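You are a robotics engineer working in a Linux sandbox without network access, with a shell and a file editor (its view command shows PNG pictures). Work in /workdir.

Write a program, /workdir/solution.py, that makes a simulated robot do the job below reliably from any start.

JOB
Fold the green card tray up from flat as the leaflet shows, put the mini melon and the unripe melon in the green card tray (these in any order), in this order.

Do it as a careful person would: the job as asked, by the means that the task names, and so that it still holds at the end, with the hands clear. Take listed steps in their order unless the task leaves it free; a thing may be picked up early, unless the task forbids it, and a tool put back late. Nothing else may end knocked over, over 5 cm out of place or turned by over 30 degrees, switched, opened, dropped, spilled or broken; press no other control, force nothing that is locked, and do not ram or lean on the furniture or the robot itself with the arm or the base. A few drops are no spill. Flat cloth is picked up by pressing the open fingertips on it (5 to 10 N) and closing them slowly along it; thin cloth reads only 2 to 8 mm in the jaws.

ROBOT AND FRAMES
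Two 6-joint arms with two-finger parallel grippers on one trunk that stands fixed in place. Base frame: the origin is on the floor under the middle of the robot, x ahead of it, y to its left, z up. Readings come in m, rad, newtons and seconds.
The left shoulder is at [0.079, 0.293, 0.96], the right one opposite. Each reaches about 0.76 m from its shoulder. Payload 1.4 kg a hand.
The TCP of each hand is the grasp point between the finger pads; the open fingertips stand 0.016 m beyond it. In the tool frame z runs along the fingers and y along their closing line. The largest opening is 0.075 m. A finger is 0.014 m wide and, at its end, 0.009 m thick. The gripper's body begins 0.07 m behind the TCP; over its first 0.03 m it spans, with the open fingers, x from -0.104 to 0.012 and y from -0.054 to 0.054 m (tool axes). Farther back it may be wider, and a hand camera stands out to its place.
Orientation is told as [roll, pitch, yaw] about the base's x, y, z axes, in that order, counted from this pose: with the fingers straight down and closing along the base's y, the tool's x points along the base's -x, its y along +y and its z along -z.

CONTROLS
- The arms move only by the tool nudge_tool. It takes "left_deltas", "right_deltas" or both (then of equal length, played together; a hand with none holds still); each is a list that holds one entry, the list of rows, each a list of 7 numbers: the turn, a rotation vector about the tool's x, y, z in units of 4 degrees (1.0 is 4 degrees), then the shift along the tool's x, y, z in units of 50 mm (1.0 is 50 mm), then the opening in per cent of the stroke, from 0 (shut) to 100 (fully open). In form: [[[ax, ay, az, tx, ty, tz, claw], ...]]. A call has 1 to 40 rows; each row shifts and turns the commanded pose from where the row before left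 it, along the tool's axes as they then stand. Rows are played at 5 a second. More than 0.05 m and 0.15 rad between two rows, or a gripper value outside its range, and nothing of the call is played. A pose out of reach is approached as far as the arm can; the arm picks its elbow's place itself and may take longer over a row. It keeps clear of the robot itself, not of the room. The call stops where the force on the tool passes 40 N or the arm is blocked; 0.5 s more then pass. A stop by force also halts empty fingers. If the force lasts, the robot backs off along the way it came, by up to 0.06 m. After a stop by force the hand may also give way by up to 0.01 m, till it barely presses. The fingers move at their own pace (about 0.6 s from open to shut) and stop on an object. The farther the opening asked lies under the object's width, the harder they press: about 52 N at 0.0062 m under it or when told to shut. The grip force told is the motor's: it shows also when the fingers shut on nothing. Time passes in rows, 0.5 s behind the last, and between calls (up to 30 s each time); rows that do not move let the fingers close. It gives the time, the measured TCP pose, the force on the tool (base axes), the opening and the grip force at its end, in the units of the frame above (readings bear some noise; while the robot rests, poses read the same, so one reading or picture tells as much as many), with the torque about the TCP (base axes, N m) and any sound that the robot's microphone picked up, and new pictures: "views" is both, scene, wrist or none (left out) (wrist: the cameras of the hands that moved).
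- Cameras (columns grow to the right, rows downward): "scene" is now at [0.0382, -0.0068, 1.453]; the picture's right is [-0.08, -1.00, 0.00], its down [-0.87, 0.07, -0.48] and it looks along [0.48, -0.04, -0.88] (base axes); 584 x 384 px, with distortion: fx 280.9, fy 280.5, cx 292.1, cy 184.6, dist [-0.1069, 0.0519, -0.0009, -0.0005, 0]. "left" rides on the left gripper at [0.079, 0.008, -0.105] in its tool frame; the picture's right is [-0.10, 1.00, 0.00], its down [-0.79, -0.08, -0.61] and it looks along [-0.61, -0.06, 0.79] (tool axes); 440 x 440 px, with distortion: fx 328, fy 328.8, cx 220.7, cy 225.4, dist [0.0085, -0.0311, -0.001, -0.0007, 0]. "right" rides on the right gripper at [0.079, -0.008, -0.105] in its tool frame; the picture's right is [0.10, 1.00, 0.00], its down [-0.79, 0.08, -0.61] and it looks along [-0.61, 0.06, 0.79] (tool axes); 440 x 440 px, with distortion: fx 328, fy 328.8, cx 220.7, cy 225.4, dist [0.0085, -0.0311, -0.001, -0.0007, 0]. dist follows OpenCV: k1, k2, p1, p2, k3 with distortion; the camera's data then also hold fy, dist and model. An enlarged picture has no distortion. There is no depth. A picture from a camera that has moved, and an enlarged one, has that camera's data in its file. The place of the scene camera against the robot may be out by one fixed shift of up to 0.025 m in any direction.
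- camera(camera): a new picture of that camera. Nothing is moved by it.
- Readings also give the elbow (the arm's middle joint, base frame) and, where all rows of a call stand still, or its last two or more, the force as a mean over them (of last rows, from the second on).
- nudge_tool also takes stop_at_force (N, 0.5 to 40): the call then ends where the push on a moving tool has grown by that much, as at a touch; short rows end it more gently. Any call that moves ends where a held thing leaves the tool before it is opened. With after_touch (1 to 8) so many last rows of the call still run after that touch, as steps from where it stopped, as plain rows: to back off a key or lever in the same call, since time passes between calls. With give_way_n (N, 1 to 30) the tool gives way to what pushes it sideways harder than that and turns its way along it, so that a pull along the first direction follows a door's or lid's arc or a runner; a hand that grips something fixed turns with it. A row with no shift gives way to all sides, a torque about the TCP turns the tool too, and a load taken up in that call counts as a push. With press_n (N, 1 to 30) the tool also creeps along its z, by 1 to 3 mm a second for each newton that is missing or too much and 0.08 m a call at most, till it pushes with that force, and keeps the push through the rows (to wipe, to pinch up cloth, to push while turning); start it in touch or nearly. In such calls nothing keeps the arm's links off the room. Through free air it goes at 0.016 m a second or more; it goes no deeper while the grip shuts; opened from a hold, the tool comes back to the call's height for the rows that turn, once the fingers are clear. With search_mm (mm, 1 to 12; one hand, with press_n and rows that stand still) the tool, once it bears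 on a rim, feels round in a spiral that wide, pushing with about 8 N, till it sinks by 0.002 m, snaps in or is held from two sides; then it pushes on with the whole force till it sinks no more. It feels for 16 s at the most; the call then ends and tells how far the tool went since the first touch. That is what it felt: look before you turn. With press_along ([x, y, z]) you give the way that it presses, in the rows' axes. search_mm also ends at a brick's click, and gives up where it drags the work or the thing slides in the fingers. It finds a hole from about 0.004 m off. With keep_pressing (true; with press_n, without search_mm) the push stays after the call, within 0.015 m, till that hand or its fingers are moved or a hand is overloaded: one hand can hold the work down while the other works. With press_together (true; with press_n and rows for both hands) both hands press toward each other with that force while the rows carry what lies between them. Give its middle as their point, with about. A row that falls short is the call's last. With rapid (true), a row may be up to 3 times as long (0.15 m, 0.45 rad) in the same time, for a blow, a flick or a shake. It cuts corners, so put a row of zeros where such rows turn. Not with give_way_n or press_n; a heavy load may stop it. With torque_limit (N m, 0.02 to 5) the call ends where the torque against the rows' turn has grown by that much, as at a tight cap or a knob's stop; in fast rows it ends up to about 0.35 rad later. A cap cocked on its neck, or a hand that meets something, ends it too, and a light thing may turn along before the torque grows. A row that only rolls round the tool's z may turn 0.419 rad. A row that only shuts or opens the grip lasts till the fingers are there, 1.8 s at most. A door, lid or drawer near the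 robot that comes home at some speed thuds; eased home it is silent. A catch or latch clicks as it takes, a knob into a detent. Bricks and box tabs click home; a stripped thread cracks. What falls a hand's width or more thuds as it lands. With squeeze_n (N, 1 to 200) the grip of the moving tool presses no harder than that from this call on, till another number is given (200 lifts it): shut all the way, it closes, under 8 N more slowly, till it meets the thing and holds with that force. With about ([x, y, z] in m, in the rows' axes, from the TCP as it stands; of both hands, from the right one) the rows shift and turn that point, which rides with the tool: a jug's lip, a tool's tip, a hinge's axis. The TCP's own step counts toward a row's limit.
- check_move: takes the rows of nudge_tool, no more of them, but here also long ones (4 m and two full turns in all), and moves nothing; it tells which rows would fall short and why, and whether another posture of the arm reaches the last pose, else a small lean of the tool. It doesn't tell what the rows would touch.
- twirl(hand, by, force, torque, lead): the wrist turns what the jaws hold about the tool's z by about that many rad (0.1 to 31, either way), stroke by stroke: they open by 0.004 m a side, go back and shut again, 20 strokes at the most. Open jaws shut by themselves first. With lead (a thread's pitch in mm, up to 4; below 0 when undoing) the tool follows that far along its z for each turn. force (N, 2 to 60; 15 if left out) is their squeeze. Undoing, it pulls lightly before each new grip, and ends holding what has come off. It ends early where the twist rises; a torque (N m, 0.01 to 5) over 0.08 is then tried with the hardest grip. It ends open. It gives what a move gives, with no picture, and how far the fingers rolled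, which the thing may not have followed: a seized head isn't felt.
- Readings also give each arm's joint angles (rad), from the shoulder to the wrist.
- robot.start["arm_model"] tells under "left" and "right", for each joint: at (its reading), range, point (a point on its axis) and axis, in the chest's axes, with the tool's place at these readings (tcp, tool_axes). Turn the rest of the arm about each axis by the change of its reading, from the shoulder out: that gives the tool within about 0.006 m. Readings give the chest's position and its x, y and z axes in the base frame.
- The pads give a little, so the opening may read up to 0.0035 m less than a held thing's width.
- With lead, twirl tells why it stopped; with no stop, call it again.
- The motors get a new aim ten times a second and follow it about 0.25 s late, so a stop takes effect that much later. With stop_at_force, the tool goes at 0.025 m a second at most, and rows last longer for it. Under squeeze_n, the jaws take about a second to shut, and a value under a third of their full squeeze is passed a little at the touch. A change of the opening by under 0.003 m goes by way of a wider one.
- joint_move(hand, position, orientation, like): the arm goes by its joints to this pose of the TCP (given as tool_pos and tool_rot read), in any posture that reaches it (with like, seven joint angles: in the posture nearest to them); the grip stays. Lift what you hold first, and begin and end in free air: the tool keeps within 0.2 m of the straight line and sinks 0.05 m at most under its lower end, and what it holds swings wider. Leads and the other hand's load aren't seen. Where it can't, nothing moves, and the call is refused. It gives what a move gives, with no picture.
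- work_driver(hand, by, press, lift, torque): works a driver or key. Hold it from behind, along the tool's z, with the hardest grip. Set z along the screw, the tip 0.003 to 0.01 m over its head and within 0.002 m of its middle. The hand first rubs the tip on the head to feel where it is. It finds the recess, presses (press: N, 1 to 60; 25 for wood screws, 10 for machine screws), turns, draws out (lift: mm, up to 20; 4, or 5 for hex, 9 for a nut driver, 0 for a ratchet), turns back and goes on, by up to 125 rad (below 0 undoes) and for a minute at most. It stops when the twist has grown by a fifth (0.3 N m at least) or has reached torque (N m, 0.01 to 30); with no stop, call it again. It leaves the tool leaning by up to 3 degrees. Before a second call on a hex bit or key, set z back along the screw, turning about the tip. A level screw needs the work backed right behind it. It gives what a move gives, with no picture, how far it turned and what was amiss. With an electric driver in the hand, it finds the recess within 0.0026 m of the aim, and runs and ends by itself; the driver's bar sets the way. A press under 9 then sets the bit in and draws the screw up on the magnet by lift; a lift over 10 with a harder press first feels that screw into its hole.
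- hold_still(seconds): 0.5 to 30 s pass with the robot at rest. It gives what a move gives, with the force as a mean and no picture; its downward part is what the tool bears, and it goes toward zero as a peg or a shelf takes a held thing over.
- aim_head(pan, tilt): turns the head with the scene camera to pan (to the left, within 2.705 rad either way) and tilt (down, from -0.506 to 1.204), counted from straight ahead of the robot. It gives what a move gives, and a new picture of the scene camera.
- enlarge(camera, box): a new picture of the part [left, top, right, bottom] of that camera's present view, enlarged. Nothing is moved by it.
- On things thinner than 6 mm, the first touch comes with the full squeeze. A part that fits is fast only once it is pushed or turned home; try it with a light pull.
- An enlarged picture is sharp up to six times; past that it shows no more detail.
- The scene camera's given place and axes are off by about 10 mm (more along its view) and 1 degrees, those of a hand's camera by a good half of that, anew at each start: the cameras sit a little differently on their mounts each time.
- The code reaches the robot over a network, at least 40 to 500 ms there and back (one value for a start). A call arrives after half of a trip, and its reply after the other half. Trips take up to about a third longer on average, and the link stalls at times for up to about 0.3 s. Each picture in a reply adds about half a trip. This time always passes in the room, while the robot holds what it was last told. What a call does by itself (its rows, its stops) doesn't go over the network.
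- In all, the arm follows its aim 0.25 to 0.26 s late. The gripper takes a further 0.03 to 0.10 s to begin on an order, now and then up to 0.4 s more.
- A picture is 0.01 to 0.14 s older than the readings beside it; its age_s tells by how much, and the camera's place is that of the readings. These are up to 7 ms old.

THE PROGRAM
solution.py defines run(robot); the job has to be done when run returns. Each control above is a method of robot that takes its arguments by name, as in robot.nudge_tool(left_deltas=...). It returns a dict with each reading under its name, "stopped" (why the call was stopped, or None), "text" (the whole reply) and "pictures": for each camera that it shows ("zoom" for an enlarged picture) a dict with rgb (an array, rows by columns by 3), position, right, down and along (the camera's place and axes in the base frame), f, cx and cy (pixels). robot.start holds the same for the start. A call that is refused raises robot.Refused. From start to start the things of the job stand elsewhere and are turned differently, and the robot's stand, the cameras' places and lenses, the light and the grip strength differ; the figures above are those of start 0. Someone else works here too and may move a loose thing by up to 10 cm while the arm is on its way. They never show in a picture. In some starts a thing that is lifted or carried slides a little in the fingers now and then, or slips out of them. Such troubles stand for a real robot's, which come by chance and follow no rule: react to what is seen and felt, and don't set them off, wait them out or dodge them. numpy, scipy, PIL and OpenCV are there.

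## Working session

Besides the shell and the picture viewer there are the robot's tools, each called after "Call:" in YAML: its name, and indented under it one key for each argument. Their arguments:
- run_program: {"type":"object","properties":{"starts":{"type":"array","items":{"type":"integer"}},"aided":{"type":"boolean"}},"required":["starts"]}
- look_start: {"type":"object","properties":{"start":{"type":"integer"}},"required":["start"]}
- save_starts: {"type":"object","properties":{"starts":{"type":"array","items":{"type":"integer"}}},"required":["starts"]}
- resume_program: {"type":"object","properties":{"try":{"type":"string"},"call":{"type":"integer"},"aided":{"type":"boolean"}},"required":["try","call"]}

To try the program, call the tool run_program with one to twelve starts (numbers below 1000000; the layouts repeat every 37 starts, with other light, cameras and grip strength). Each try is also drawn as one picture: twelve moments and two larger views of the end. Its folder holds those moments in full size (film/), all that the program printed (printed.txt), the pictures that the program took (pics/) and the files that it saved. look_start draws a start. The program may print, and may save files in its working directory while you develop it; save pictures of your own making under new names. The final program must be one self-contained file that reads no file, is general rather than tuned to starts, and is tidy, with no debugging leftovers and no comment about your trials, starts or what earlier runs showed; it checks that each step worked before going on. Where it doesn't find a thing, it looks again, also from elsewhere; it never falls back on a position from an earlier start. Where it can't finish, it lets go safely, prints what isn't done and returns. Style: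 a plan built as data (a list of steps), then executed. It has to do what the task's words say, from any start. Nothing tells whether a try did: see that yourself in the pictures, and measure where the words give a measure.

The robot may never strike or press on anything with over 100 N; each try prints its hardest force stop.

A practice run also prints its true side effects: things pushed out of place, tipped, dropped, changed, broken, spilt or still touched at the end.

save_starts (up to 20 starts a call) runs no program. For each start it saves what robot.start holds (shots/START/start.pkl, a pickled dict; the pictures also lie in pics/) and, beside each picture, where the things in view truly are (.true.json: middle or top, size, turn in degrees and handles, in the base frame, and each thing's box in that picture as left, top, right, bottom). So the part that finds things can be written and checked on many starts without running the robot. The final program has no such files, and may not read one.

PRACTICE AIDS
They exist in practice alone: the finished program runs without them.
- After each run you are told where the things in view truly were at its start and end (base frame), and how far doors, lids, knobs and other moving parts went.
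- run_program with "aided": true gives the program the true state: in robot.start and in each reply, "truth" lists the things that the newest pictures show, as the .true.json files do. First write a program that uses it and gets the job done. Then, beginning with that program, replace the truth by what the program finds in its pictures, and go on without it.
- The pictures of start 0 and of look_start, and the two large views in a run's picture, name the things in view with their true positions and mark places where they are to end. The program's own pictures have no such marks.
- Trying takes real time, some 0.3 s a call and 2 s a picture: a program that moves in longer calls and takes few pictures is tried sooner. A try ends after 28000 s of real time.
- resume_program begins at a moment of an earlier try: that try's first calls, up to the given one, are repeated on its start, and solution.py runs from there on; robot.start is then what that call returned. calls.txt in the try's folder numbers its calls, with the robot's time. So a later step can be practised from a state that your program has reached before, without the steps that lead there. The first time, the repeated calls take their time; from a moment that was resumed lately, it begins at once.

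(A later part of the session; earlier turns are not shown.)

```bash
cd /workdir && sed -n 330,600p src/f_steps.py; cat src/g_run.py
```

```text
            self.slide(posture)
        self.tray = near
        self.look_back(arm, search=True)

    # ---- folding

    def beside_holder(self, stroke):
        """The cost of the free arm's best posture for a stroke, and that posture."""
        if not (postures := Postures(OTHER[self.holder], stroke, self.obstacles())):
            return np.inf, None
        cost, _, index = postures.best_beside(self.rig.pose(self.holder).tip[None], self.rig.balls(self.holder)[None], [0], ARM_GAP - 0.007)
        return cost, None if index is None else postures[index]

    def get_set(self, step):
        """Sees that one hand holds the tray down for a step, and lines the other up above its stroke."""
        rig, stroke = self.rig, step.stroke(self.tray)
        cost, hold = plan_hold(step.hold(self.tray, stroke.trays), stroke, self.obstacles())
        if not self.holder or not self.beside_holder(stroke)[0] < cost + 0.6:
            self.let_go()
            if hold is None:
                raise StepFailed("the arms cannot reach that part of the tray")
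            self.make_way(hold.arm, hold.ends())
            pose = replace(self.line_up(hold, lambda tray: step.hold(tray, [])), shift=hold.shift).pose(0)
            self.descend(hold.arm, pose.shifted(UP * 0.016))
            rig.move(hold.arm, [pose.shifted(-UP * 0.002)], step=0.009)
            self.holder, self.hold_force = hold.arm, 0
        if step.hold_force != self.hold_force:
            rig.bear_down(self.holder, step.hold_force)
            self.hold_force = step.hold_force
        _, posture = self.beside_holder(step.stroke(self.tray))
        if posture is None:
            raise StepFailed("the free arm finds no posture for its stroke")
        return self.line_up(posture, step.stroke)

    def set_before(self, posture):
        """Sets the fingertips a little before the start of a stroke. One that starts near the table is fitted
        to its felt height; gives that posture, and whether the table was felt."""
        first = posture.path[0]
        start = posture.pose(0).shifted(-first.lead * 0.014)
        if first.point[2] > TABLE + 0.005:
            self.descend(posture.arm, start)
            return posture, False
        self.descend(posture.arm, start.shifted(UP * 0.016))
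        start = start.shifted(UP * (TABLE - first.point[2]))
        height = self.rig.touch_down(posture.arm, start, 0.009)
        return posture.shifted(UP * (height - start.p[2] if height else 0)), bool(height)

    def push_through(self, step, spare=0, **options):
        """Runs a step's stroke, but for so many waypoints at its end."""
        posture, _ = self.set_before(self.get_set(step))
        arm, first, start = posture.arm, posture.path[0], posture.pose(0)
        run_up = [pushing(arm, start.shifted(first.lead * 0.014 * (t - 1)), first.force * t) for t in (0.33, 0.67)]
        self.expect(step)
        self.rig.move(arm, run_up + posture.aims()[:len(posture.path) - spare], **options)
        self.note("pushed", arm)
        return posture

    def expect(self, step):
        self.tray = self.tray.folded({crease: np.radians(angle) for crease, angle in step.result.items()})

    def withdraw(self, step, arm, way, **options):
        """Takes the hand off the card, and looks what has become of it."""
        self.rig.move(arm, way, step=0.015, **options)
        self.look_back(arm, step.creases())

    def lift_edge(self, step):
        """Where no table is felt the fingertips go lower; if its edge then was in their way, the tray is slid from it."""
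        posture, on_table = self.set_before(self.get_set(step))
        posture = posture if on_table else posture.shifted(-UP * 0.006)
        rig, arm, lead, start = self.rig, posture.arm, posture.path[0].lead, posture.pose(0)
        rig.move(arm, [pushing(arm, start.shifted(-lead * before), lead * push - UP * down)
                       for before, push, down in [(0.009, 1, 2), (0.004, 3, 2), (0, 5, 3), (0, 8, 3), (0, 10, 3), (0, 10, 1)]])
        beyond = lead @ (rig.pose(arm).tip - start.tip)
        self.note(f"at edge {beyond * 1e3:.0f} dz {posture.shift[2] * 1e3:.0f} {on_table}", arm)
        if beyond < 0.02:
            self.expect(step)
            rig.move(arm, posture.shifted(lead * max(beyond - 0.002, 0)).aims())
            self.note("lifted", arm)
        here = Pose(rig.pose(arm).p, posture.R)
        self.withdraw(step, arm, [here.shifted(UP * 0.004), here.shifted(UP * 0.012 - lead * 0.036)])
        if not on_table and not step.done(self):
            places = (replace(self.tray, x=self.tray.x + by * lead[0], y=self.tray.y + by * lead[1]) for by in (0.035, -0.03))
            if goal := next(filter(self.may_stand, places), None):
                self.drag(goal)

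    def fold_wall(self, step):
        """The wall is taken on until its ears bear on the flaps, and held there so that the crease takes a set."""
        posture = self.push_through(step, SPARE_WAYPOINTS)
        rig, arm, out, last = self.rig, posture.arm, -posture.path[0].lead, -SPARE_WAYPOINTS - 1
        while last < -1 and rig.load(arm) < FOLD_FORCE:
            last += 1
            rig.move(arm, [posture.aims()[last]])
        self.note(f"pushed {last}", arm)
        rig.wait(CREASE_SECONDS)
        self.withdraw(step, arm, [posture.pose(last).shifted(UP * up + out * off) for up, off in ((0.015, 0.012), (0.035, 0.035), (0.06, 0.05))])

    def turn_ear(self, step):
        posture = self.push_through(step)
        self.rig.wait(CREASE_SECONDS)
        inward = posture.path[-1].lead
        self.withdraw(step, posture.arm, [posture.pose(index) for index in range(len(posture.path) - 1, -1, -2) if posture.path[index].lead @ inward > 0])

    def nudge(self, step):
        posture = self.push_through(step)
        self.withdraw(step, posture.arm, [posture.pose(0).shifted(-posture.path[0].lead * 0.012)])

    def raise_flap(self, step):
        posture = self.push_through(step)
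        self.rig.wait(CREASE_SECONDS)
        out = -posture.path[0].lead
        self.withdraw(step, posture.arm, [posture.pose(-1).shifted(UP * up + out * off) for up, off in ((0.01, 0.04), (0.035, 0.06))])

    def roll_flap(self, step):
        """Rolls the inner wall down. Then the holding hand lets go, so that the tray can settle between the jaws."""
        rig, out = self.rig, self.tray.way(step.end, 0)
        afresh = self.tray.degrees("inner", step.end) < ROLLED_BEFORE
        posture = self.push_through(step, squeeze_n=FULL_SQUEEZE if afresh else LIGHT_SQUEEZE)
        arm, last, holder, self.holder = posture.arm, posture.pose(-1), self.holder, None
        rig.play(holder, [rig.told[holder].shifted(UP * 0.02)], step=0.007)
        self.seat_tabs(step.end, arm, last.shifted(out * (last.opening - 0.008) / 2).opened(0.0))
        home, here = self.clicks[step.end] > 0, rig.pose(arm).p
        clear = Pose(here, last.R, 0.035) if home else Pose(here + out * 0.008, last.R, FULL_OPENING)
        rig.move(arm, [clear] * 4, squeeze_n=FULL_SQUEEZE)
        rig.move(arm, [clear.shifted(UP * 0.07)], step=0.015)
        if home:
            rim = Pose(np.array([*here[:2], last.p[2] + TABLE + OUTER + CARD - last.tip[2] + posture.shift[2]]), last.R)
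            self.press_rim(step.end, arm, rim)
        self.look_back(arm, () if home else step.creases())

    def seat_tabs(self, end, arm, shut):
        """A hard pinch lifts the tabs over the floor and brings them above their slots; a light one, slid down, draws
        them in. The slots are narrow, so this is tried with several squeezes, till the tabs click."""
        rig, before, inward = self.rig, self.rig.clicks - self.clicks[end], self.tray.way(-end, 0)
        for attempt, (pinch, *slides) in enumerate(TAB_SQUEEZES):
            if attempt:
                rig.play(arm, [Pose(rig.pose(arm).p, shut.R, 0.018)] * 3 + [shut.opened(0.018)])
            raised_a_little = shut.shifted(UP * 0.003)
            rig.play(arm, [raised_a_little.shifted(inward * 0.004 * (not attempt))] * 2 + [raised_a_little] * 3, squeeze_n=pinch)
            self.note("pinched", arm)
            for squeeze, depth in zip(slides, (0.008, 0.012)):
                rig.play(arm, [rig.told[arm]] * 3 + [shut.shifted(-UP * depth)] * 3, step=0.003, squeeze_n=squeeze)
                self.note("pressed", arm)
                self.clicks[end] = rig.clicks - before
                if self.clicks[end] >= 2:
                    return

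    def press_rim(self, end, arm, rim):
        """Presses on the top of an end wall, to drive its tabs all the way down."""
        rig, before, above = self.rig, self.rig.clicks, rim.shifted(UP * 0.024)
        rig.move(arm, [above] * 4)
        rig.play(arm, [rim, *[pushing(arm, rim, -UP * RIM_FORCE)] * 4], step=0.006)
        self.note("pressed rim", arm)
        rig.move(arm, [above], step=0.012)
        self.clicks[end] += rig.clicks - before

    # ---- the melons

    def holds(self, arm):
        """Whether a hand has a melon in its jaws."""
        if self.held and self.rig.pose(self.held.arm).opening < 0.035:
            self.held = None
        return bool(self.held) and self.held.arm == arm

    def carries(self, name):
        return any(map(self.holds, ARMS)) and self.held.name == name

    def in_tray(self, name):
        return name in self.melons and (np.abs(self.tray.local(self.melons[name].centre)) < [HALF_LENGTH - 0.02, HALF_WIDTH - 0.012, 0.055]).all()

    def as_read(self, name, arm):
        """A melon where a hand's readings would have it."""
        return replace(self.melons[name], centre=self.melons[name].centre - self.eyes.hand_error(arm))

    def plan_grasp(self, name, arms, like=None):
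        choices = [(arm, melon_grasp(self.as_read(name, arm), arm, short, like)) for arm in arms for short in (0, 0.006, 0.01, 0.014, 0.019, 0.025)]
        ground = Ground(self.as_read(name, arms[0]).centre[2] - 0.031)
        return plan_alone(choices, [ground, self.tray, *self.obstacles(but=name)])[1]

    def look_closely(self, name, arm, within, retreat):
        """Looks at a melon with the hand's camera; if it is not about where it was, the hand goes back."""
        planned = self.melons[name]
        if name not in self.note_melons([self.eyes.hand(arm)]) or length(self.melons[name].centre - planned.centre) > within:
            self.rig.move(arm, [retreat], step=0.015)
            raise Moved(f"the {name} is not where it was")

    def roll_nearer(self, name):
        """Rolls a melon a little toward the arm that reaches it best; tells whether one does."""
        def plan(arms):
            return plan_alone([(arm, melon_roll(self.as_read(name, arm), arm)) for arm in arms], [self.tray, *self.obstacles(but=name)])[1]

        if not (posture := plan(ARMS)):
            return False
        arm, above = posture.arm, posture.pose(0)
        lookout = above.shifted(-above.R[:, 2] * 0.05).opened(FULL_OPENING)
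        self.travel(arm, lookout)
        self.look_closely(name, arm, 0.04, lookout)
        self.rig.move(arm, [lookout.opened(0.0)] * 3)
        self.rig.move(arm, (plan([arm]) or posture).aims(), step=0.006)
        self.note("rolled", arm)
        self.rig.move(arm, [lookout], step=0.02)
        return True

    def pick_melon(self, step):
        """Closes in on a melon in stages, looking at it anew at each. After a failed grip it asks for a deeper one."""
        rig, name = self.rig, step.melon
        self.let_go()
        self.find_melon(name)
        if self.in_tray(name):
            return
        posture = self.plan_grasp(name, ARMS)
        if (not posture or posture.path[-1].short > (0.012 if self.grips[name] else 0.016)) and self.rolls[name] < 3 and self.roll_nearer(name):
            self.rolls[name] += 1
            raise Moved(f"the {name} has been rolled")
        if not posture:
            raise StepFailed(f"no hand can reach the {name}")
        arm = posture.arm
        self.travel(arm, posture.pose(0))
        for stage in (1, 2, 3):
            self.look_closely(name, arm, 0.06 / stage, posture.pose(0))
            posture = self.plan_grasp(name, [arm], posture.R) or posture
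            lag = rig.told[arm].p - rig.pose(arm).p
            rig.move(arm, [posture.pose(index).shifted(lag) for index in (stage - 1, stage)], step=0.01)
            self.note(f"stage {stage} lag {(lag * 1e3).round()} now {((posture.pose(stage).p - rig.pose(arm).p) @ posture.R * 1e3).round()}", arm)
        self.grips[name] += 1
        if length(posture.pose(3).p - rig.pose(arm).p) > 0.011:
            rig.move(arm, [posture.pose(1)], step=0.01)
            raise StepFailed(f"the fingers did not get round the {name}")
        grip = posture.pose(-1).shifted(lag)
        rig.move(arm, [grip], step=0.002)
        rig.move(arm, [grip.opened(0.0)] * 5, squeeze_n=MELON_SQUEEZE)
        axis = heading(self.melons.pop(name).yaw) @ posture.R
        self.held = Held(name, arm, rig.pose(arm).opening, posture.path[-1].short, np.arctan(axis[2] / axis[0]))
        self.note("gripped", arm)
        self.rise(arm, 0.05)
        self.note("risen", arm)

    def lay_melon(self, step):
        """Sets the held melon down on the tray's floor, and looks whether it lies there."""
        rig, held, arm = self.rig, self.held, self.held.arm

        def stroke(tray, u, spin):
            melon = Melon(tray.at(u, 0, CARD + MELON_WIDE + 0.003), tray.yaw + spin)
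            room = min([tray.room_for(melon.balls(), ["floor"]).min(), *(thing.room_for(melon.balls()).min() for thing in self.obstacles())])
            return melon_lay(tray, melon, held, 100 * max(0.02 - room, 0) + 20 * (room < 0.002))

        makers = [partial(stroke, u=u, spin=spin) for u in (-0.075, -0.055, 0.055, 0.075) for spin in np.arange(12) * np.pi / 6]
        (_, posture), maker = min(((plan_alone([(arm, maker(self.tray))], self.obstacles()), maker) for maker in makers),
                                  key=lambda option: option[0][0])
        if posture is None:
            raise StepFailed("the hand cannot get into the tray")
        self.make_way(arm, posture.ends())
        posture = self.line_up(posture, maker)
        pose = posture.pose(-1)
        self.descend(arm, pose.shifted(UP * 0.025).opened(0.0))
        height = rig.touch_down(arm, pose.opened(0.0), 0.018)
        posture = posture.shifted(UP * ((height or rig.pose(arm).p[2]) - pose.p[2]))
        self.note(f"laid {posture.shift[2] * 1e3:.0f}", arm)
        pose = posture.pose(-1)
        rig.move(arm, [pose.opened(0.0)] + [pose.opened(held.width + more) for more in (0.004, 0.008, 0.014)], squeeze_n=FULL_SQUEEZE)
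        self.held = None
        rig.move(arm, [posture.pose(0)], step=0.012)
        self.look_back(arm)
        self.find_melon(held.name)


# ------------------------------------------------------------------ the plan

@dataclass(eq=False)
class Step:
    """One step: its action, the test that it is done, and for a fold its stroke, its hold and the angles it should leave.

    A step that is not needed only tidies up for the next, and is passed over when its tries are spent.
    """
    name: str
    action: Callable
    done: Callable
    stroke: Callable = None
    hold: Callable = None
    result: dict = field(default_factory=dict)
    also_moves: tuple = ()
    hold_force: float = 18
    end: int = 0
    melon: str = ""
    tries: int = 4
    needed: bool = True

    def creases(self):
        return (*self.result, *self.also_moves)


WALL_NAMES, END_NAMES = {-1: "near", 1: "far"}, {-1: "left", 1: "right"}


def swing_step(pivot, spin):
    return Step("turn the flat tray", None, None, partial(floor_swing, pivot=pivot, spin=spin),
                lambda tray, trays: hold_down(tray, [(pivot, 0, 0)], tray.way(-np.sign(pivot), 0), trays), hold_force=PIN_FORCE)


def wall_steps(side, inland):
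    wall, name = ("wall", side), f"the {WALL_NAMES[side]} long wall"

    def hold(tray, trays):
        return wall_hold(tray, side, trays)

    fold = Step(f"fold {name}", Job.fold_wall, lambda job: job.tray.degrees(*wall) > 72, lambda tray: wall_fold(tray, side), hold,
                {wall: 86, ("ear", -1, side): -12, ("ear", 1, side): -12}, hold_force=24)
    return (Step(f"lift {name}", Job.lift_edge, lambda job: job.tray.degrees(*wall) > 8, lambda tray: edge_lift(tray, wall, inland), hold, {wall: 18}, hold_force=24, tries=6),
            [fold, replace(fold, name=f"crease {name} again", done=lambda job: job.tray.degrees(*wall) > 81, tries=2, needed=False)])


def end_steps(end, inland):
    """The steps that turn an end's ears in, and those that close the end over them."""
    outer, inner, name = ("outer", end), ("inner", end), f"the {END_NAMES[end]} end"
    walls, ears = [("wall", side) for side in SIDES], [("ear", end, side) for side in SIDES]

    def hold(tray, trays):
        return end_hold(tray, end, trays)

    def rolled(job):
        return job.tray.degrees(*outer) > 78 and job.tray.degrees(*inner) > 160

    def lifted(job):
        start, rising, *_ = job.tray.panels()[inner]
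        return rolled(job) or (start + INNER * rising)[2] > TABLE + 0.01

    def ear_steps(side):
        ear, wall, ear_name = ("ear", end, side), ("wall", side), f"the {WALL_NAMES[side]} ear of {name}"
        turn_in = Step(f"turn in {ear_name}", Job.turn_ear, lambda job: rolled(job) or job.tray.degrees(*ear) > 70,
                       lambda tray: ear_turn(tray, end, side), hold, {ear: 87}, (wall,))
        return (turn_in,
                replace(turn_in, name=f"square {ear_name}", done=lambda job: rolled(job) or job.tray.degrees(*ear) > 81, tries=2, needed=False),
                Step(f"straighten the {WALL_NAMES[side]} long wall", Job.nudge, lambda job: rolled(job) or job.tray.degrees(*wall) > 84,
                     lambda tray: wall_nudge(tray, side), hold, {wall: 86}, tries=2, needed=False))

    turn_in, square, straighten = zip(*map(ear_steps, SIDES))
    roll = Step(f"roll the inner wall of {name} over", Job.roll_flap, rolled, lambda tray: flap_roll(tray, end), hold,
                {outer: 90, inner: 180}, hold_force=15, end=end)
    return [turn_in[0], square[0], turn_in[1], square[1]], [
        *turn_in, *square, *straighten,
        Step(f"lift the flap of {name}", Job.lift_edge, lifted, lambda tray: edge_lift(tray, outer, inland), hold, {outer: 6, inner: 6}, hold_force=22, tries=6),
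        Step(f"raise the outer wall of {name}", Job.raise_flap, lambda job: job.tray.degrees(*outer) > 24, lambda tray: flap_raise(tray, end),
             hold, {outer: 50, inner: 10}, (*walls, *ears)),
        roll, replace(roll, name=f"seat the tabs of {name}", done=lambda job: job.clicks[end] >= 2, tries=2, needed=False)]


def melon_steps(name):
    return [Step(f"pick up the {name}", Job.pick_melon, lambda job: job.in_tray(name) or job.carries(name), melon=name, tries=6),
            Step(f"lay the {name} in the tray", Job.lay_melon, lambda job: job.in_tray(name), melon=name, tries=6)]


def make_plan(job):
    """The stages in the leaflet's order. Within a stage, the first step that is not done is the next."""
    (lift_near, fold_near), (lift_far, fold_far) = (wall_steps(side, job.inland) for side in SIDES)
    (left_ears, close_left), (right_ears, close_right) = (end_steps(end, job.inland) for end in SIDES)
    nearest_first = sorted(MELONS, key=lambda name: length(job.melons[name].centre - ARM_BASE["right"]) if name in job.melons else np.inf)
    hemmed_in = job.effort([lift_near], job.better_place([lift_near, fold_near[0]]) or job.tray) > 3.6 ** 2
    return [("raise the long walls", [lift_far, *fold_far, lift_near, *fold_near] if hemmed_in else [lift_far, lift_near, *fold_near, *fold_far]),
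            ("turn the ears in", [replace(step, tries=2, needed=False) for step in left_ears] + right_ears),
            ("close the right end", close_right),
            ("close the left end", close_left),
            ("put the melons in the tray", [step for name in nearest_first for step in melon_steps(name)])]


def do_stage(job, steps, later):
    """Works through a stage, and backs off, looks and tries again where a step goes wrong."""
    tries = Counter()
    while step := next((step for step in steps if not step.done(job) and (step.needed or tries[step] < step.tries)), None):
        if tries[step] >= step.tries:
            raise StepFailed(f"could not {step.name}")
        tries[step] += 1
        try:
            if step.stroke:
                ahead = [fold for fold in steps + later * bool(job.handles()) if fold.stroke and fold.needed and not fold.done(job)]
                job.make_room(list(dict.fromkeys([step, *ahead])))
            job.begin(step)
            step.action(job, step)
        except Moved as trouble:
            job.note(f"MOVED {trouble}", "left")
            tries[step] -= 0.75
        except StepFailed as trouble:
            print(f"Trouble in trying to {step.name}: {trouble}")
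            job.back_off()
            with suppress(StepFailed):
                job.look(ARMS, step.creases())


def run(robot):
    job, plan = JOB(robot), [("the whole job", [])]
    try:
        job.survey()
        plan = make_plan(job)
        while plan:
            do_stage(job, plan[0][1], [step for _, steps in plan[1:] for step in steps])
            plan.pop(0)
    except StepFailed as trouble:
        print(f"Stopped: {trouble}. Not done: {'; '.join(title for title, _ in plan)}.")
    job.back_off()
```

```bash
cd /workdir && cat src/e_see.py
```

```text
# ------------------------------------------------------------------ seeing

GREEN, WARM = 0.11, 0.2  # log colour ratios, against grey, from which a pixel is card or else table and cut edge
AREA_OF_A_POINT = 8e-5  # so much green area counts like one point of border
MELONS = ("mini melon", "unripe melon")
MELON_HEIGHT = TABLE + 0.031
CUT_EDGES = {"wall": (1,), "ear": (0, 1, 2, 3), "outer": (0, 2), "strip": (0, 2), "inner": (0, 1, 2)}
CREASE_RANGES = {"wall": (0, 125, 4), "ear": (-36, 120, 4), "outer": (0, 96, 5), "inner": (-5, 182, 5)}


def colour_ratios(rgb):
    """Per pixel, in logarithms: green over red, red over blue, and brightness."""
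    red, green, blue = np.moveaxis(np.log(cv2.GaussianBlur(rgb.astype(np.float32), (0, 0), 0.8) + 6), -1, 0)
    return np.dstack([green - red, red - blue, green])


def colour_cast(picture):
    """The ratios of grey in a camera: the robot, which is in every picture, is the least warm of what is not green."""
    ratios = colour_ratios(picture["rgb"]).reshape(-1, 3)
    ratios = ratios[ratios[:, 0] < 0]
    return np.median(ratios[ratios[:, 1] < np.percentile(ratios[:, 1], 25)], 0) * np.float32([1, 1, 0])


def sample(image, pixels):
    """Values at a table of pixels; zero, which is grey, outside the picture."""
    return cv2.remap(image, np.clip(pixels, -9, 9999).astype(np.float32), None, cv2.INTER_LINEAR)


@dataclass
class View:
    """A picture without distortion and its camera, which may be off, by as much as the doubt, in a shift and a turn about the pivot.

    The error is what has been put right so far. The tints are greenness and warmth, with pale floor and paper counted as table.
    """
    ratios: np.ndarray
    f: float
    centre: np.ndarray
    position: np.ndarray
    R: np.ndarray
    pivot: np.ndarray
    doubt: np.ndarray
    error: np.ndarray = field(default_factory=lambda: np.zeros(6))
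    joints: np.ndarray = None
    tints: np.ndarray = None
    robot: np.ndarray = None

    @classmethod
    def of(cls, picture, cast, doubt):
        rgb, f, centre = picture["rgb"], picture["f"], np.array([picture["cx"], picture["cy"]])
        lens = np.array([[f, 0, centre[0]], [0, picture.get("fy", f), centre[1]], [0, 0, 1]])
        plain = np.array([[f, 0, centre[0]], [0, f, centre[1]], [0, 0, 1]])
        ratios = cv2.undistort(colour_ratios(rgb) - cast, lens, np.array(picture.get("dist", np.zeros(5)), float), None, plain)
        position, R = np.array(picture["position"]), np.column_stack([picture[way] for way in ("right", "down", "along")])
        return cls(ratios, f, centre, position, Rotation.from_matrix(R).as_matrix(), position, doubt)

    def moved(self, error):
        spin, pivot = turn(error[3:]), self.pivot + error[:3]
        return replace(self, position=pivot + spin @ (self.position - self.pivot), R=spin @ self.R, pivot=pivot, error=self.error + error)

    def with_robot(self, balls):
        """The view with the mask of the robot, which these balls fill, and its tints."""
        mask, ahead = np.zeros(self.ratios.shape[:2], np.uint8), (balls[:, :3] - self.position) @ self.R[:, 2] > balls[:, 3] + 0.02
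        for pixel, scale, radius in zip(*self.project(balls[ahead, :3]), balls[ahead, 3]):
            cv2.circle(mask, pixel.astype(int).tolist(), int(radius * scale) + 2, 1, -1)
        greenness, warmth, brightness = np.moveaxis(self.ratios, -1, 0)
        card = np.append(brightness[(greenness > 2 * GREEN) & (warmth < WARM)], np.median(brightness))
        pale = (greenness < GREEN) & (brightness > np.percentile(card, 75) + 0.25) & (mask == 0)
        return replace(self, robot=mask > 0, tints=np.dstack([greenness, np.where(pale, np.maximum(warmth, 2 * WARM), warmth)]))

    def project(self, points):
        """Pixels of points, and the pixels that a metre spans there."""
        local = (points - self.position) @ self.R
        scale = self.f / np.maximum(local[..., 2], 1e-3)
        return self.centre + local[..., :2] * each(scale), scale

    def rays(self, pixels):
        return np.concatenate([(pixels - self.centre) / self.f, np.ones_like(pixels[..., :1])], -1) @ self.R.T

    def outline(self, tray, names):
        """The part of the picture that these panels fill."""
        mask, panels = np.zeros(self.ratios.shape[:2], np.uint8), tray.panels()
        for hinge, rising, along, outline in map(panels.get, names):
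            cv2.fillConvexPoly(mask, np.int32(self.project(hinge + outline @ [rising, along])[0].clip(-4000, 4000)), 1)
        return mask

    def card_map(self):
        """1 where the picture shows green card, -1 where it shows what lies behind it, 0 where something hides both."""
        greenness, warmth = np.moveaxis(self.tints, -1, 0)
        return np.float32((greenness > 2 * GREEN) & (warmth < WARM)) - ((greenness < 0) & (warmth > WARM))


class Card:
    """The panels as prisms, each in its own axes, and points along the rims of their faces."""
    names = list(Tray(0, 0, 0).panels())

    def __init__(self):
        planes, cut, rims = [], [], []
        for index, (name, (*_, outline)) in enumerate(Tray(0, 0, 0).panels().items()):
            sides = list(zip(outline, np.roll(outline, -1, 0)))
            normals = [unit(np.array([b[1] - a[1], a[0] - b[0], 0])) for a, b in sides]
            planes.append([[*n, n[:2] @ a] for n, (a, _) in zip(normals, sides)] + [[0, 0, s, CARD / 2] for s in (1, -1, 1)][:7 - len(sides)])
            cut.append([k in CUT_EDGES.get(name[0], ()) for k in range(7)])
            for (a, b), s in product(sides, SIDES):
                count = int(np.ceil(length(b - a) / 0.006))
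                rims += [[index, *a + (b - a) * (k + 0.5) / count, s * CARD / 2, *unit(b - a), 0] for k in range(count)]
        self.planes, self.cut, rims = np.array(planes), np.array(cut), np.array(rims)
        self.panel, self.point, self.tangent = rims[:, 0].astype(int), rims[:, 1:4], rims[:, 4:]

    @staticmethod
    def frames(tray):
        hinge, rising, along = (np.array(column) for column in list(zip(*tray.panels().values()))[:3])
        return hinge, np.stack([rising, along, np.cross(rising, along)], -1)

    def place(self, frames, chosen):
        hinge, R = (values[self.panel[chosen]] for values in frames)
        return hinge + (R @ each(self.point[chosen]))[..., 0], (R @ each(self.tangent[chosen]))[..., 0]

    def cast(self, frames, origin, rays):
        """For each ray the panel that it meets first (else -1), and whether it meets green there."""
        hinge, R = frames
        normals = self.planes[..., :3] @ np.swapaxes(R, 1, 2)
        slope = (rays @ normals.reshape(-1, 3).T).reshape(len(rays), -1, 7) + 1e-12
        reach = (self.planes[..., 3] + dot(normals, (hinge - origin)[:, None])) / slope
        entering = np.where(slope < 0, reach, 0)
        enter, leave = entering.max(-1), np.where(slope > 0, reach, np.inf).min(-1)
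        first, ray = np.where(enter < leave, enter, np.inf).argmin(1), np.arange(len(rays))
        met = (enter < leave)[ray, first]
        return np.where(met, first, -1), met & ~self.cut[first, entering[ray, first].argmax(-1)]

    def borders(self, tray, view, panels=None):
        """The rim points at which the view should show green give way to table or cut edge: (index, pixel, normal, scale)."""
        frames = self.frames(tray)
        chosen = np.flatnonzero(np.isin(self.panel, [self.names.index(name) for name in panels or self.names]))
        points, tangents = self.place(frames, chosen)
        pixels, scale = view.project(points)
        along = view.project(points + tangents * 0.001)[0] - pixels
        normals = unit(along[:, ::-1] * [1, -1] + 1e-9)
        shown = (pixels > 3).all(1) & (pixels < np.array(view.ratios.shape[1::-1]) - 3).all(1) & (length(along) > 0.0003 * scale)
        chosen, pixels, normals, scale = (values[shown] for values in (chosen, pixels, normals, scale))
        if not len(chosen):
            return chosen, pixels, normals, scale
        probe, own = normals * each(np.maximum(0.0014 * scale, 2.0)), self.panel[chosen]
        (behind, green_behind), (ahead, green_ahead) = (self.cast(frames, view.position, view.rays(pixels + s * probe)) for s in SIDES)
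        facing = dot(frames[1][own, :, 2], view.position - frames[0][own]) * self.point[chosen, 2] > 0
        border = (green_behind != green_ahead) & ((behind == own) | (ahead == own)) & (facing | (np.where(green_behind, behind, ahead) != own))
        return tuple(values[border] for values in (chosen, pixels, normals * each(np.where(green_behind, 1, -1)), scale))


MODEL = Card()


def border_offsets(view, pixels, normals, scale, reach):
    """How far out from each point the picture's nearest such border lies (else infinite), and whether the spot is hidden."""
    if not len(pixels):
        return np.zeros(0), np.zeros(0, bool)
    count = int(reach * np.median(scale)) + 5
    offsets = np.arange(-count, count + 1)
    greenness, warmth = np.moveaxis(sample(view.tints, pixels[:, None] + each(offsets) * normals[:, None]), -1, 0)
    card, brown = (greenness > 1.5 * GREEN) & (warmth < 1.5 * WARM), (greenness < GREEN) & (warmth > WARM)
    before, after = greenness[:, 3:-4] - GREEN, greenness[:, 4:-3] - GREEN
    found = (before > 0) & (after <= 0) & (card[:, :-7] | card[:, 2:-5]) & (brown[:, 7:] | brown[:, 5:-2])
    where = np.where(found, offsets[3:-4] + before / np.maximum(before - after, 1e-6), np.inf) / each(scale)
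    hidden = ~(card | brown)[:, [count - 4, count + 4]].all(1)
    return where[np.arange(len(where)), np.abs(where).argmin(1)], hidden


def agreement(tray, views, panels=None, tolerance=0.002):
    """The length of border, in points, that the views bear out, and that they should."""
    borne, due = 0.0, 0.0
    for view in views:
        offsets, hidden = border_offsets(view, *MODEL.borders(tray, view, panels)[1:], 3 * tolerance)
        fits = np.exp(-0.5 * (offsets / tolerance) ** 2)
        borne, due = borne + fits.sum(), due + np.maximum(fits, ~hidden).sum()
    return borne, due


def refine(tray, doubt, views, errors, reaches):
    """Fits the tray's place and creases and the cameras' errors to the borders; doubt tells how far each may be off."""
    prior = np.concatenate([tray.numbers(), np.zeros(6 * len(views))])
    doubt = np.concatenate([doubt, *(view.doubt for view in views)])
    x, size = np.concatenate([tray.numbers(), *errors]), len(tray.numbers())

    def state(x):
        return Tray.of(x[:size]), [view.moved(error) for view, error in zip(views, x[size:].reshape(-1, 6))]

    def misfits(x, matches):
        tray, views = state(x)
        frames = MODEL.frames(tray)
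        return np.concatenate([dot(view.project(MODEL.place(frames, chosen)[0])[0] - target, normals)
                               for view, (chosen, target, normals) in zip(views, matches)])

    for reach in reaches:
        now, matches = state(x), []
        for view in now[1]:
            chosen, pixels, normals, scale = MODEL.borders(now[0], view)
            offsets, _ = border_offsets(view, pixels, normals, scale, reach)
            chosen, pixels, normals, scale, offsets = (v[np.isfinite(offsets)] for v in (chosen, pixels, normals, scale, offsets))
            matches.append((chosen, pixels + normals * each(offsets * scale), normals / each(scale)))
        misfit = misfits(x, matches)
        slopes = np.column_stack([(misfits(x + 1e-5 * way, matches) - misfit) / 1e-5 for way in np.eye(len(x))])
        step = np.zeros(len(x))
        for _ in range(4):
            weight = 1 / (1 + ((misfit + slopes @ step) / (reach / 4)) ** 2) ** 2 / max(reach / 2, 0.0015) ** 2
            knowledge = slopes.T @ (slopes * each(weight)) + np.diag(doubt ** -2.0)
            step = np.linalg.solve(knowledge, (prior - x) / doubt ** 2 - slopes.T @ (weight * misfit))
        x = x + step
    return Tray.of(x[:size]), x[size:].reshape(-1, 6)


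FINGER_POINT = np.array([0.006, 0.001, 0.015])  # the point of a finger as its camera sees it, from the middle of its pad's plane


def mount_error(views, pose):
    """How far a hand's camera sits from its given place, in tool axes, told by its open fingertips: these are
    dark and grey in all of its views. The pose is that of the last view."""
    greenness, warmth, brightness = np.moveaxis(np.max([view.ratios for view in views], 0), -1, 0)
    tips = pose.p + np.array([(FINGER_POINT + [0, pose.opening / 2, 0]) * [1, s, 1] for s in SIDES]) @ pose.R.T
    view, seen = views[-1], []
    for column, row in view.project(tips)[0].round().astype(int):
        window = np.s_[row - 45:row + 80, column - 45:column + 45]
        dark = (greenness[window] < 2 * GREEN) & (warmth[window] < 1.5 * WARM) & (brightness[window] < np.percentile(brightness[window][-15:], 25) + 0.5)
        _, labels = cv2.connectedComponents(cv2.morphologyEx(np.uint8(dark), cv2.MORPH_OPEN, np.ones((3, 3))))
        finger = labels == np.bincount(labels[-1], labels[-1] > 0).argmax()
        top = finger.any(1).argmax()
        if not (0 < top < 90 and 7 < finger[top + 12].sum() < 24):
            return np.zeros(3)
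        seen.append([column - 45 + np.nonzero(finger[top:top + 3])[1].mean(), row - 45 + top - 0.5])
    rays = unit(view.rays(np.array(seen)))
    across = np.eye(3) - rays[:, :, None] * rays[:, None, :]
    position = np.linalg.solve(across.sum(0), (across @ each(tips)).sum(0))[:, 0]
    return (position - view.position) @ pose.R


def best_placing(points, weights, maps, guess, spread):
    """Where on the table (x, y, yaw) a set of weighted points gathers most from the (view, map) pairs, and how much."""
    best, step = np.array(guess, float), np.array([0.02, 0.02, 0.12])
    for counts in (np.ceil(spread / step), (3, 3, 3), (3, 3, 3)):
        xs, ys, yaws = (middle + size * np.arange(-count, count + 1) for middle, size, count in zip(best, step, counts))
        shifts = np.array([(x, y, TABLE) for x, y in product(xs, ys)])
        scores = np.array([sum(sample(image, view.project(shifts[:, None] + points @ turn(UP * yaw).T)[0]) @ weights
                               for view, image in maps) for yaw in yaws])
        yaw, shift = np.unravel_index(scores.argmax(), scores.shape)
        best, step = np.array([*shifts[shift, :2], yaws[yaw]]), step / 3
    return best, scores.max()


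def locate_tray(tray, views, spread):
    """The tray's rough place, from its green against the table all round it."""
    frames = Card.frames(Tray(0, 0, 0, tray.angles))
    grid = np.array([(u, v, TABLE) for u in np.arange(-0.3, 0.31, 0.02) for v in np.arange(-0.18, 0.19, 0.02)])
    covered = MODEL.cast(frames, UP * 100, grid - UP * 100)[0] >= 0
    far = length(grid[:, None] - grid[covered]).min(1)
    points, weights = grid[far < 0.045] - UP * TABLE, np.where(covered, 1.0, -0.6)[far < 0.045]
    place, _ = best_placing(points, weights, [(view, view.card_map()) for view in views], (tray.x, tray.y, tray.yaw), spread)
    return Tray(*place, tray.angles)


def first_error(tray, view, spread):
    """The level shift and turn of a view's camera that bring the tray roughly to where the picture shows it."""
    shown = locate_tray(tray, [view], spread)
    spin = UP * (tray.yaw - shown.yaw)
    return np.array([*tray.at(0, 0) + turn(spin) @ (view.pivot - shown.at(0, 0)) - view.pivot, *spin])


def scan_creases(tray, creases, views):
    """The angles of a crease, or of a flap's two, that the views bear out best by borders and by green area;
    where they tell nothing, the angles stay."""
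    kind, end = creases[0][:2]
    panels = {"wall": [creases[0], ("ear", -1, end), ("ear", 1, end)], "ear": creases}.get(kind, [("outer", end), ("strip", end), ("inner", end)])
    others, hidden = [name for name in MODEL.names if name not in panels], [("ear", end, side) for side in SIDES if kind == "outer"]
    gains = [view.card_map() * (1 - view.outline(tray, others)) / np.float32(AREA_OF_A_POINT * view.project(tray.at(0, 0, WALL))[1] ** 2) for view in views]
    now = np.array([tray.angles[crease] for crease in creases])

    def merit(angles):
        folded = tray.folded(dict(zip(creases, angles)))
        borne, due = agreement(folded, views, panels + hidden, 0.003)
        area = sum(np.vdot(gain, view.outline(folded, panels)) for gain, view in zip(gains, views))
        return borne - 0.4 * due + area - 3 * np.abs(angles - now).mean()

    options = np.radians(list(product(*(np.arange(*CREASE_RANGES[crease[0]]) for crease in creases))))
    return tray.folded(dict(zip(creases, max([now, *options], key=merit))))


@dataclass
class Sighting:
    """The tray, the views as they were fitted to it, and for each the length of border that it bears out and that it should."""
    tray: Tray
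    views: list
    borne: np.ndarray
    due: np.ndarray

    @property
    def share(self):
        return self.borne.sum() / max(self.due.sum(), 40)

    @property
    def merit(self):
        return (self.borne - 0.4 * self.due).sum()

    @property
    def sure(self):
        return self.share > 0.7 and (self.borne > 0.55 * self.due - 8).all()


def fit_tray(tray, creases, views, errors):
    """Fits the tray to the views, beginning with these errors of theirs; the creases named may be anywhere in their range."""
    def doubt(free):
        return np.array([0.015, 0.015, 0.08] + [0.2 if crease in free else 0.03 for crease in CREASES])

    def moved(errors):
        return [view.moved(error) for view, error in zip(views, errors)]

    groups = [[crease, ("inner", crease[1])] if crease[0] == "outer" else [crease] for crease in creases if crease[0] != "inner"]
    reaches = (0.018, 0.014, 0.01, 0.007, 0.005)
    fitted, found = refine(tray, doubt(()), views, errors, reaches)
    for _ in range(3):
        before = fitted.numbers()
        for group in groups:
            fitted = scan_creases(fitted, group, moved(found))
        if np.abs(fitted.numbers() - before).max() < 0.1:
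            break
        fitted, found = refine(replace(tray, angles=fitted.angles), doubt(creases), views, errors, reaches)
    fitted, found = refine(fitted, doubt(creases), views, found, (0.006, 0.004, 0.003))
    return Sighting(fitted, moved(found), *np.transpose([agreement(fitted, [view]) for view in moved(found)]))


def find_leaflet(views):
    """The leaflet: paper and green drawings, with neither just beside or below them."""
    grid = np.array(list(product(np.arange(-0.255, 0.26, 0.03), np.arange(-0.045, 0.33, 0.03))))
    inside = (np.abs(grid[:, 0]) < 0.21) & (grid[:, 1] > 0)
    points = np.column_stack([np.where(grid[:, 1] > 0, 0.588, 1) * grid[:, 1], grid[:, 0], 0.809 * np.maximum(grid[:, 1], 0)])
    maps = []
    for view in views:
        greenness, warmth, brightness = np.moveaxis(view.ratios, -1, 0)
        table = (greenness < 0) & (warmth > 1.5 * WARM)
        paper = (warmth < WARM / 2) & (brightness > np.median(brightness[table]) - 0.1)
        drawn = cv2.dilate(np.uint8((greenness > GREEN) & (cv2.blur(np.float32(paper), (31, 31)) > 0.15)), np.ones((5, 5))) > 0
        maps.append((view, np.float32(np.where(drawn, 1.5, 0.5 * paper * ~view.robot - table))))
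    (x, y, yaw), _ = best_placing(points, np.where(inside, 1.0, -1.0), maps, (0.55, 0.1, 0), (0.35, 0.55, 1.6))
    return Leaflet(np.array([x, y, TABLE]), heading(yaw))


def find_melons(view):
    """The melons that a view shows, by name, each with the share of its outline that is seen."""
    greenness, warmth, _ = np.moveaxis(view.ratios, -1, 0)
    fruit = cv2.morphologyEx(np.float32(greenness + warmth > 0.75), cv2.MORPH_OPEN, np.ones((3, 3)))
    size = 2 * int(0.15 * np.sqrt(fruit.sum())) + 1
    green = cv2.blur((greenness + 0.08) * fruit, (size, size)) > 0
    blind = np.pad(view.robot[6:-6, 6:-6], 6, constant_values=True)
    found = {}
    for name, kind, glow in zip(MELONS, (~green, green), (0.0, -1.2)):
        outlines, _ = cv2.findContours(np.uint8(kind & (fruit > 0)), cv2.RETR_EXTERNAL, cv2.CHAIN_APPROX_NONE)
        hidden = blind | (cv2.dilate(fruit * ~kind, np.ones((5, 5))) > 0)
        rims = [outline[~hidden[outline[:, 0, 1], outline[:, 0, 0]], 0] for outline in sorted(outlines, key=cv2.contourArea)[-3:]]
        sights = [fit_melon(view, rim, glow) for rim in rims if len(rim) > 16]
        if sights := [(melon, share) for melon, share in sights if share > 0.45 and (np.abs(melon.centre - [0.55, 0, MELON_HEIGHT]) < [0.5, 0.7, 0.045]).all()]:
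            found[name] = max(sights, key=lambda sight: sight[1] * view.project(sight[0].centre)[1])
    return found


def fit_melon(view, rim, glow):
    """The lying melon whose outline runs through the rim's pixels; by its colour it looks about glow pixels larger than it is."""
    middle, radius = cv2.minEnclosingCircle(np.float32(rim))
    distance = 0.034 * view.f / radius
    rays = unit(view.rays(rim[::len(rim) // 100 + 1].astype(float)))
    height_doubt = 0.002 + np.hypot(view.doubt[2], view.doubt[3] * distance)

    def misfits(x):
        balls = Melon(x[:3], x[3]).balls(9)
        return (length(np.cross(balls[:, :3] - view.position, rays[:, None])) - balls[:, 3]).min(1) * view.f / distance - x[4]

    def costs(x):
        noise = 0.5 + 0.001 * view.f / distance
        robust = np.arctan(misfits(x) / noise) * np.sqrt(40 / len(rays))
        return [*robust, (x[2] - MELON_HEIGHT) / height_doubt, (x[4] - glow) / np.hypot(0.6, 0.025 * radius)]

    centre = view.position + unit(view.rays(np.array(middle))) * distance
    best = min((least_squares(costs, [*centre, yaw, glow], x_scale=[0.01, 0.01, 0.01, 0.5, 1], max_nfev=30) for yaw in (0, 1, 2)),
               key=lambda fit: fit.cost)
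    scale = view.project(best.x[:3])[1]
    return Melon(best.x[:3], best.x[3]), (np.abs(misfits(best.x)) < 1 + 0.002 * scale).mean() * min(len(rim) / (6 * MELON_WIDE * scale), 1)


class Play:
    """How far a hand truly is from its readings (shift and turn), learnt as if its joints and its base were each a little off."""
    scatter = np.repeat([0.003, 0.014], 3)

    def __init__(self, arm):
        self.arm, self.knowledge, self.evidence = arm, np.diag(np.repeat([0.01, 0.04, 0.007], 3) ** -2.0), np.zeros(9)

    def slopes(self, q):
        pose, points, directions = chain(self.arm, q)
        return np.hstack([np.hstack([np.cross(directions, pose.p - points), directions]).T, np.eye(6, 3)])

    def error(self, q):
        return self.slopes(q) @ np.linalg.solve(self.knowledge, self.evidence)

    def doubt(self, q):
        return np.hypot(self.scatter, np.sqrt(np.diag(self.slopes(q) @ np.linalg.solve(self.knowledge, self.slopes(q).T))))

    def learn(self, q, error):
        weighted = self.slopes(q).T / self.scatter ** 2
        self.knowledge, self.evidence = self.knowledge + weighted @ self.slopes(q), self.evidence + weighted @ error


class Eyes:
    """The cameras, and what has been learnt of their errors."""

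    def __init__(self, rig):
        self.rig, pictures = rig, rig.robot.start["pictures"]
        self.casts = {camera: colour_cast(picture) for camera, picture in pictures.items()}
        self.mounts, self.plays = dict.fromkeys(ARMS, np.zeros(3)), {arm: Play(arm) for arm in ARMS}
        self.scene_error, self.scene_doubt = np.zeros(6), np.full(6, 0.02)
        self.whole_scene = View.of(pictures["scene"], self.casts["scene"], self.scene_doubt)

    def scene(self, around=None):
        """The scene camera's view, enlarged round some points if they are given."""
        if around is None:
            picture = self.rig.call("camera", camera="scene")["pictures"]["scene"]
        else:
            pixels, scale = self.whole_scene.moved(self.scene_error).project(around)
            margin, size = 0.04 * scale.max(), np.array(self.whole_scene.ratios.shape[1::-1])
            box = [*np.clip(pixels.min(0) - margin, 0, size - 60), *np.clip(pixels.max(0) + margin, 60, size)]
            picture = self.rig.call("enlarge", camera="scene", box=[int(side) for side in box])["pictures"]["zoom"]
        return View.of(picture, self.casts["scene"], self.scene_doubt).moved(self.scene_error).with_robot(self.rig.all_balls())

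    def hand(self, arm):
        """A hand's view, whose errors count about the TCP."""
        picture, play = self.rig.call("camera", camera=arm)["pictures"][arm], self.plays[arm]
        pose, q = self.rig.pose(arm), self.rig.joints(arm)
        view = View.of(picture, self.casts[arm], play.doubt(q))
        view = replace(view, position=view.position + pose.R @ self.mounts[arm], pivot=pose.p, joints=q)
        return view.with_robot(self.rig.all_balls()).moved(play.error(q))

    def hand_error(self, arm):
        """How far a hand truly is from where it reads."""
        return self.plays[arm].error(self.rig.joints(arm))[:3]

    def learn_mount(self, arm, views, poses):
        """Learns how a hand's camera sits from its first views, taken with open jaws at these poses; gives them, set right."""
        self.mounts[arm] = mount_error(views, poses[-1])
        return [replace(view, position=view.position + pose.R @ self.mounts[arm]) for view, pose in zip(views, poses)]

    def learn_play(self, arms, seen):
        for arm, view, borne, due in zip(arms, seen.views[1:], seen.borne[1:], seen.due[1:]):
            if borne > 0.75 * max(due, 70):
                self.plays[arm].learn(view.joints, view.error)

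    def calibrate(self, arms, hands):
        """Finds the flat tray, if it can, and learns from these hands' views of it how far the scene camera is off."""
        tray = locate_tray(PLACE_FOR_ENDS, [self.scene(), *hands], (0.3, 0.4, np.pi / 2))
        views = [self.scene(tray.corners()), *hands]
        seen = fit_tray(tray, (), views, [first_error(tray, view, (0.06, 0.06, 0.12)) for view in views])
        if seen.share < 0.5:
            return None
        self.scene_error, self.scene_doubt = seen.views[0].error, np.repeat([0.001, 0.002], 3)
        self.learn_play(arms, seen)
        return seen

    def sight(self, tray, arms, creases, search):
        """Looks at the tray with the scene camera and these hands; if it isn't there, or if told so, all round that place."""
        hands, sightings = [self.hand(arm) for arm in arms], []
        for wide in (search, True):
            guess = locate_tray(tray, [self.scene(), *hands], (0.14, 0.14, 0.7)) if wide else tray
            errors = [first_error(guess, view, (0.02, 0.02, 0.1)) if sightings else np.zeros(6) for view in hands]
            sightings.append(fit_tray(guess, creases, [self.scene(guess.corners()), *hands], [np.zeros(6), *errors]))
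            if sightings[-1].sure:
                break
        seen = max(sightings, key=lambda seen: seen.merit)
        self.learn_play(arms, seen)
        return seen
```

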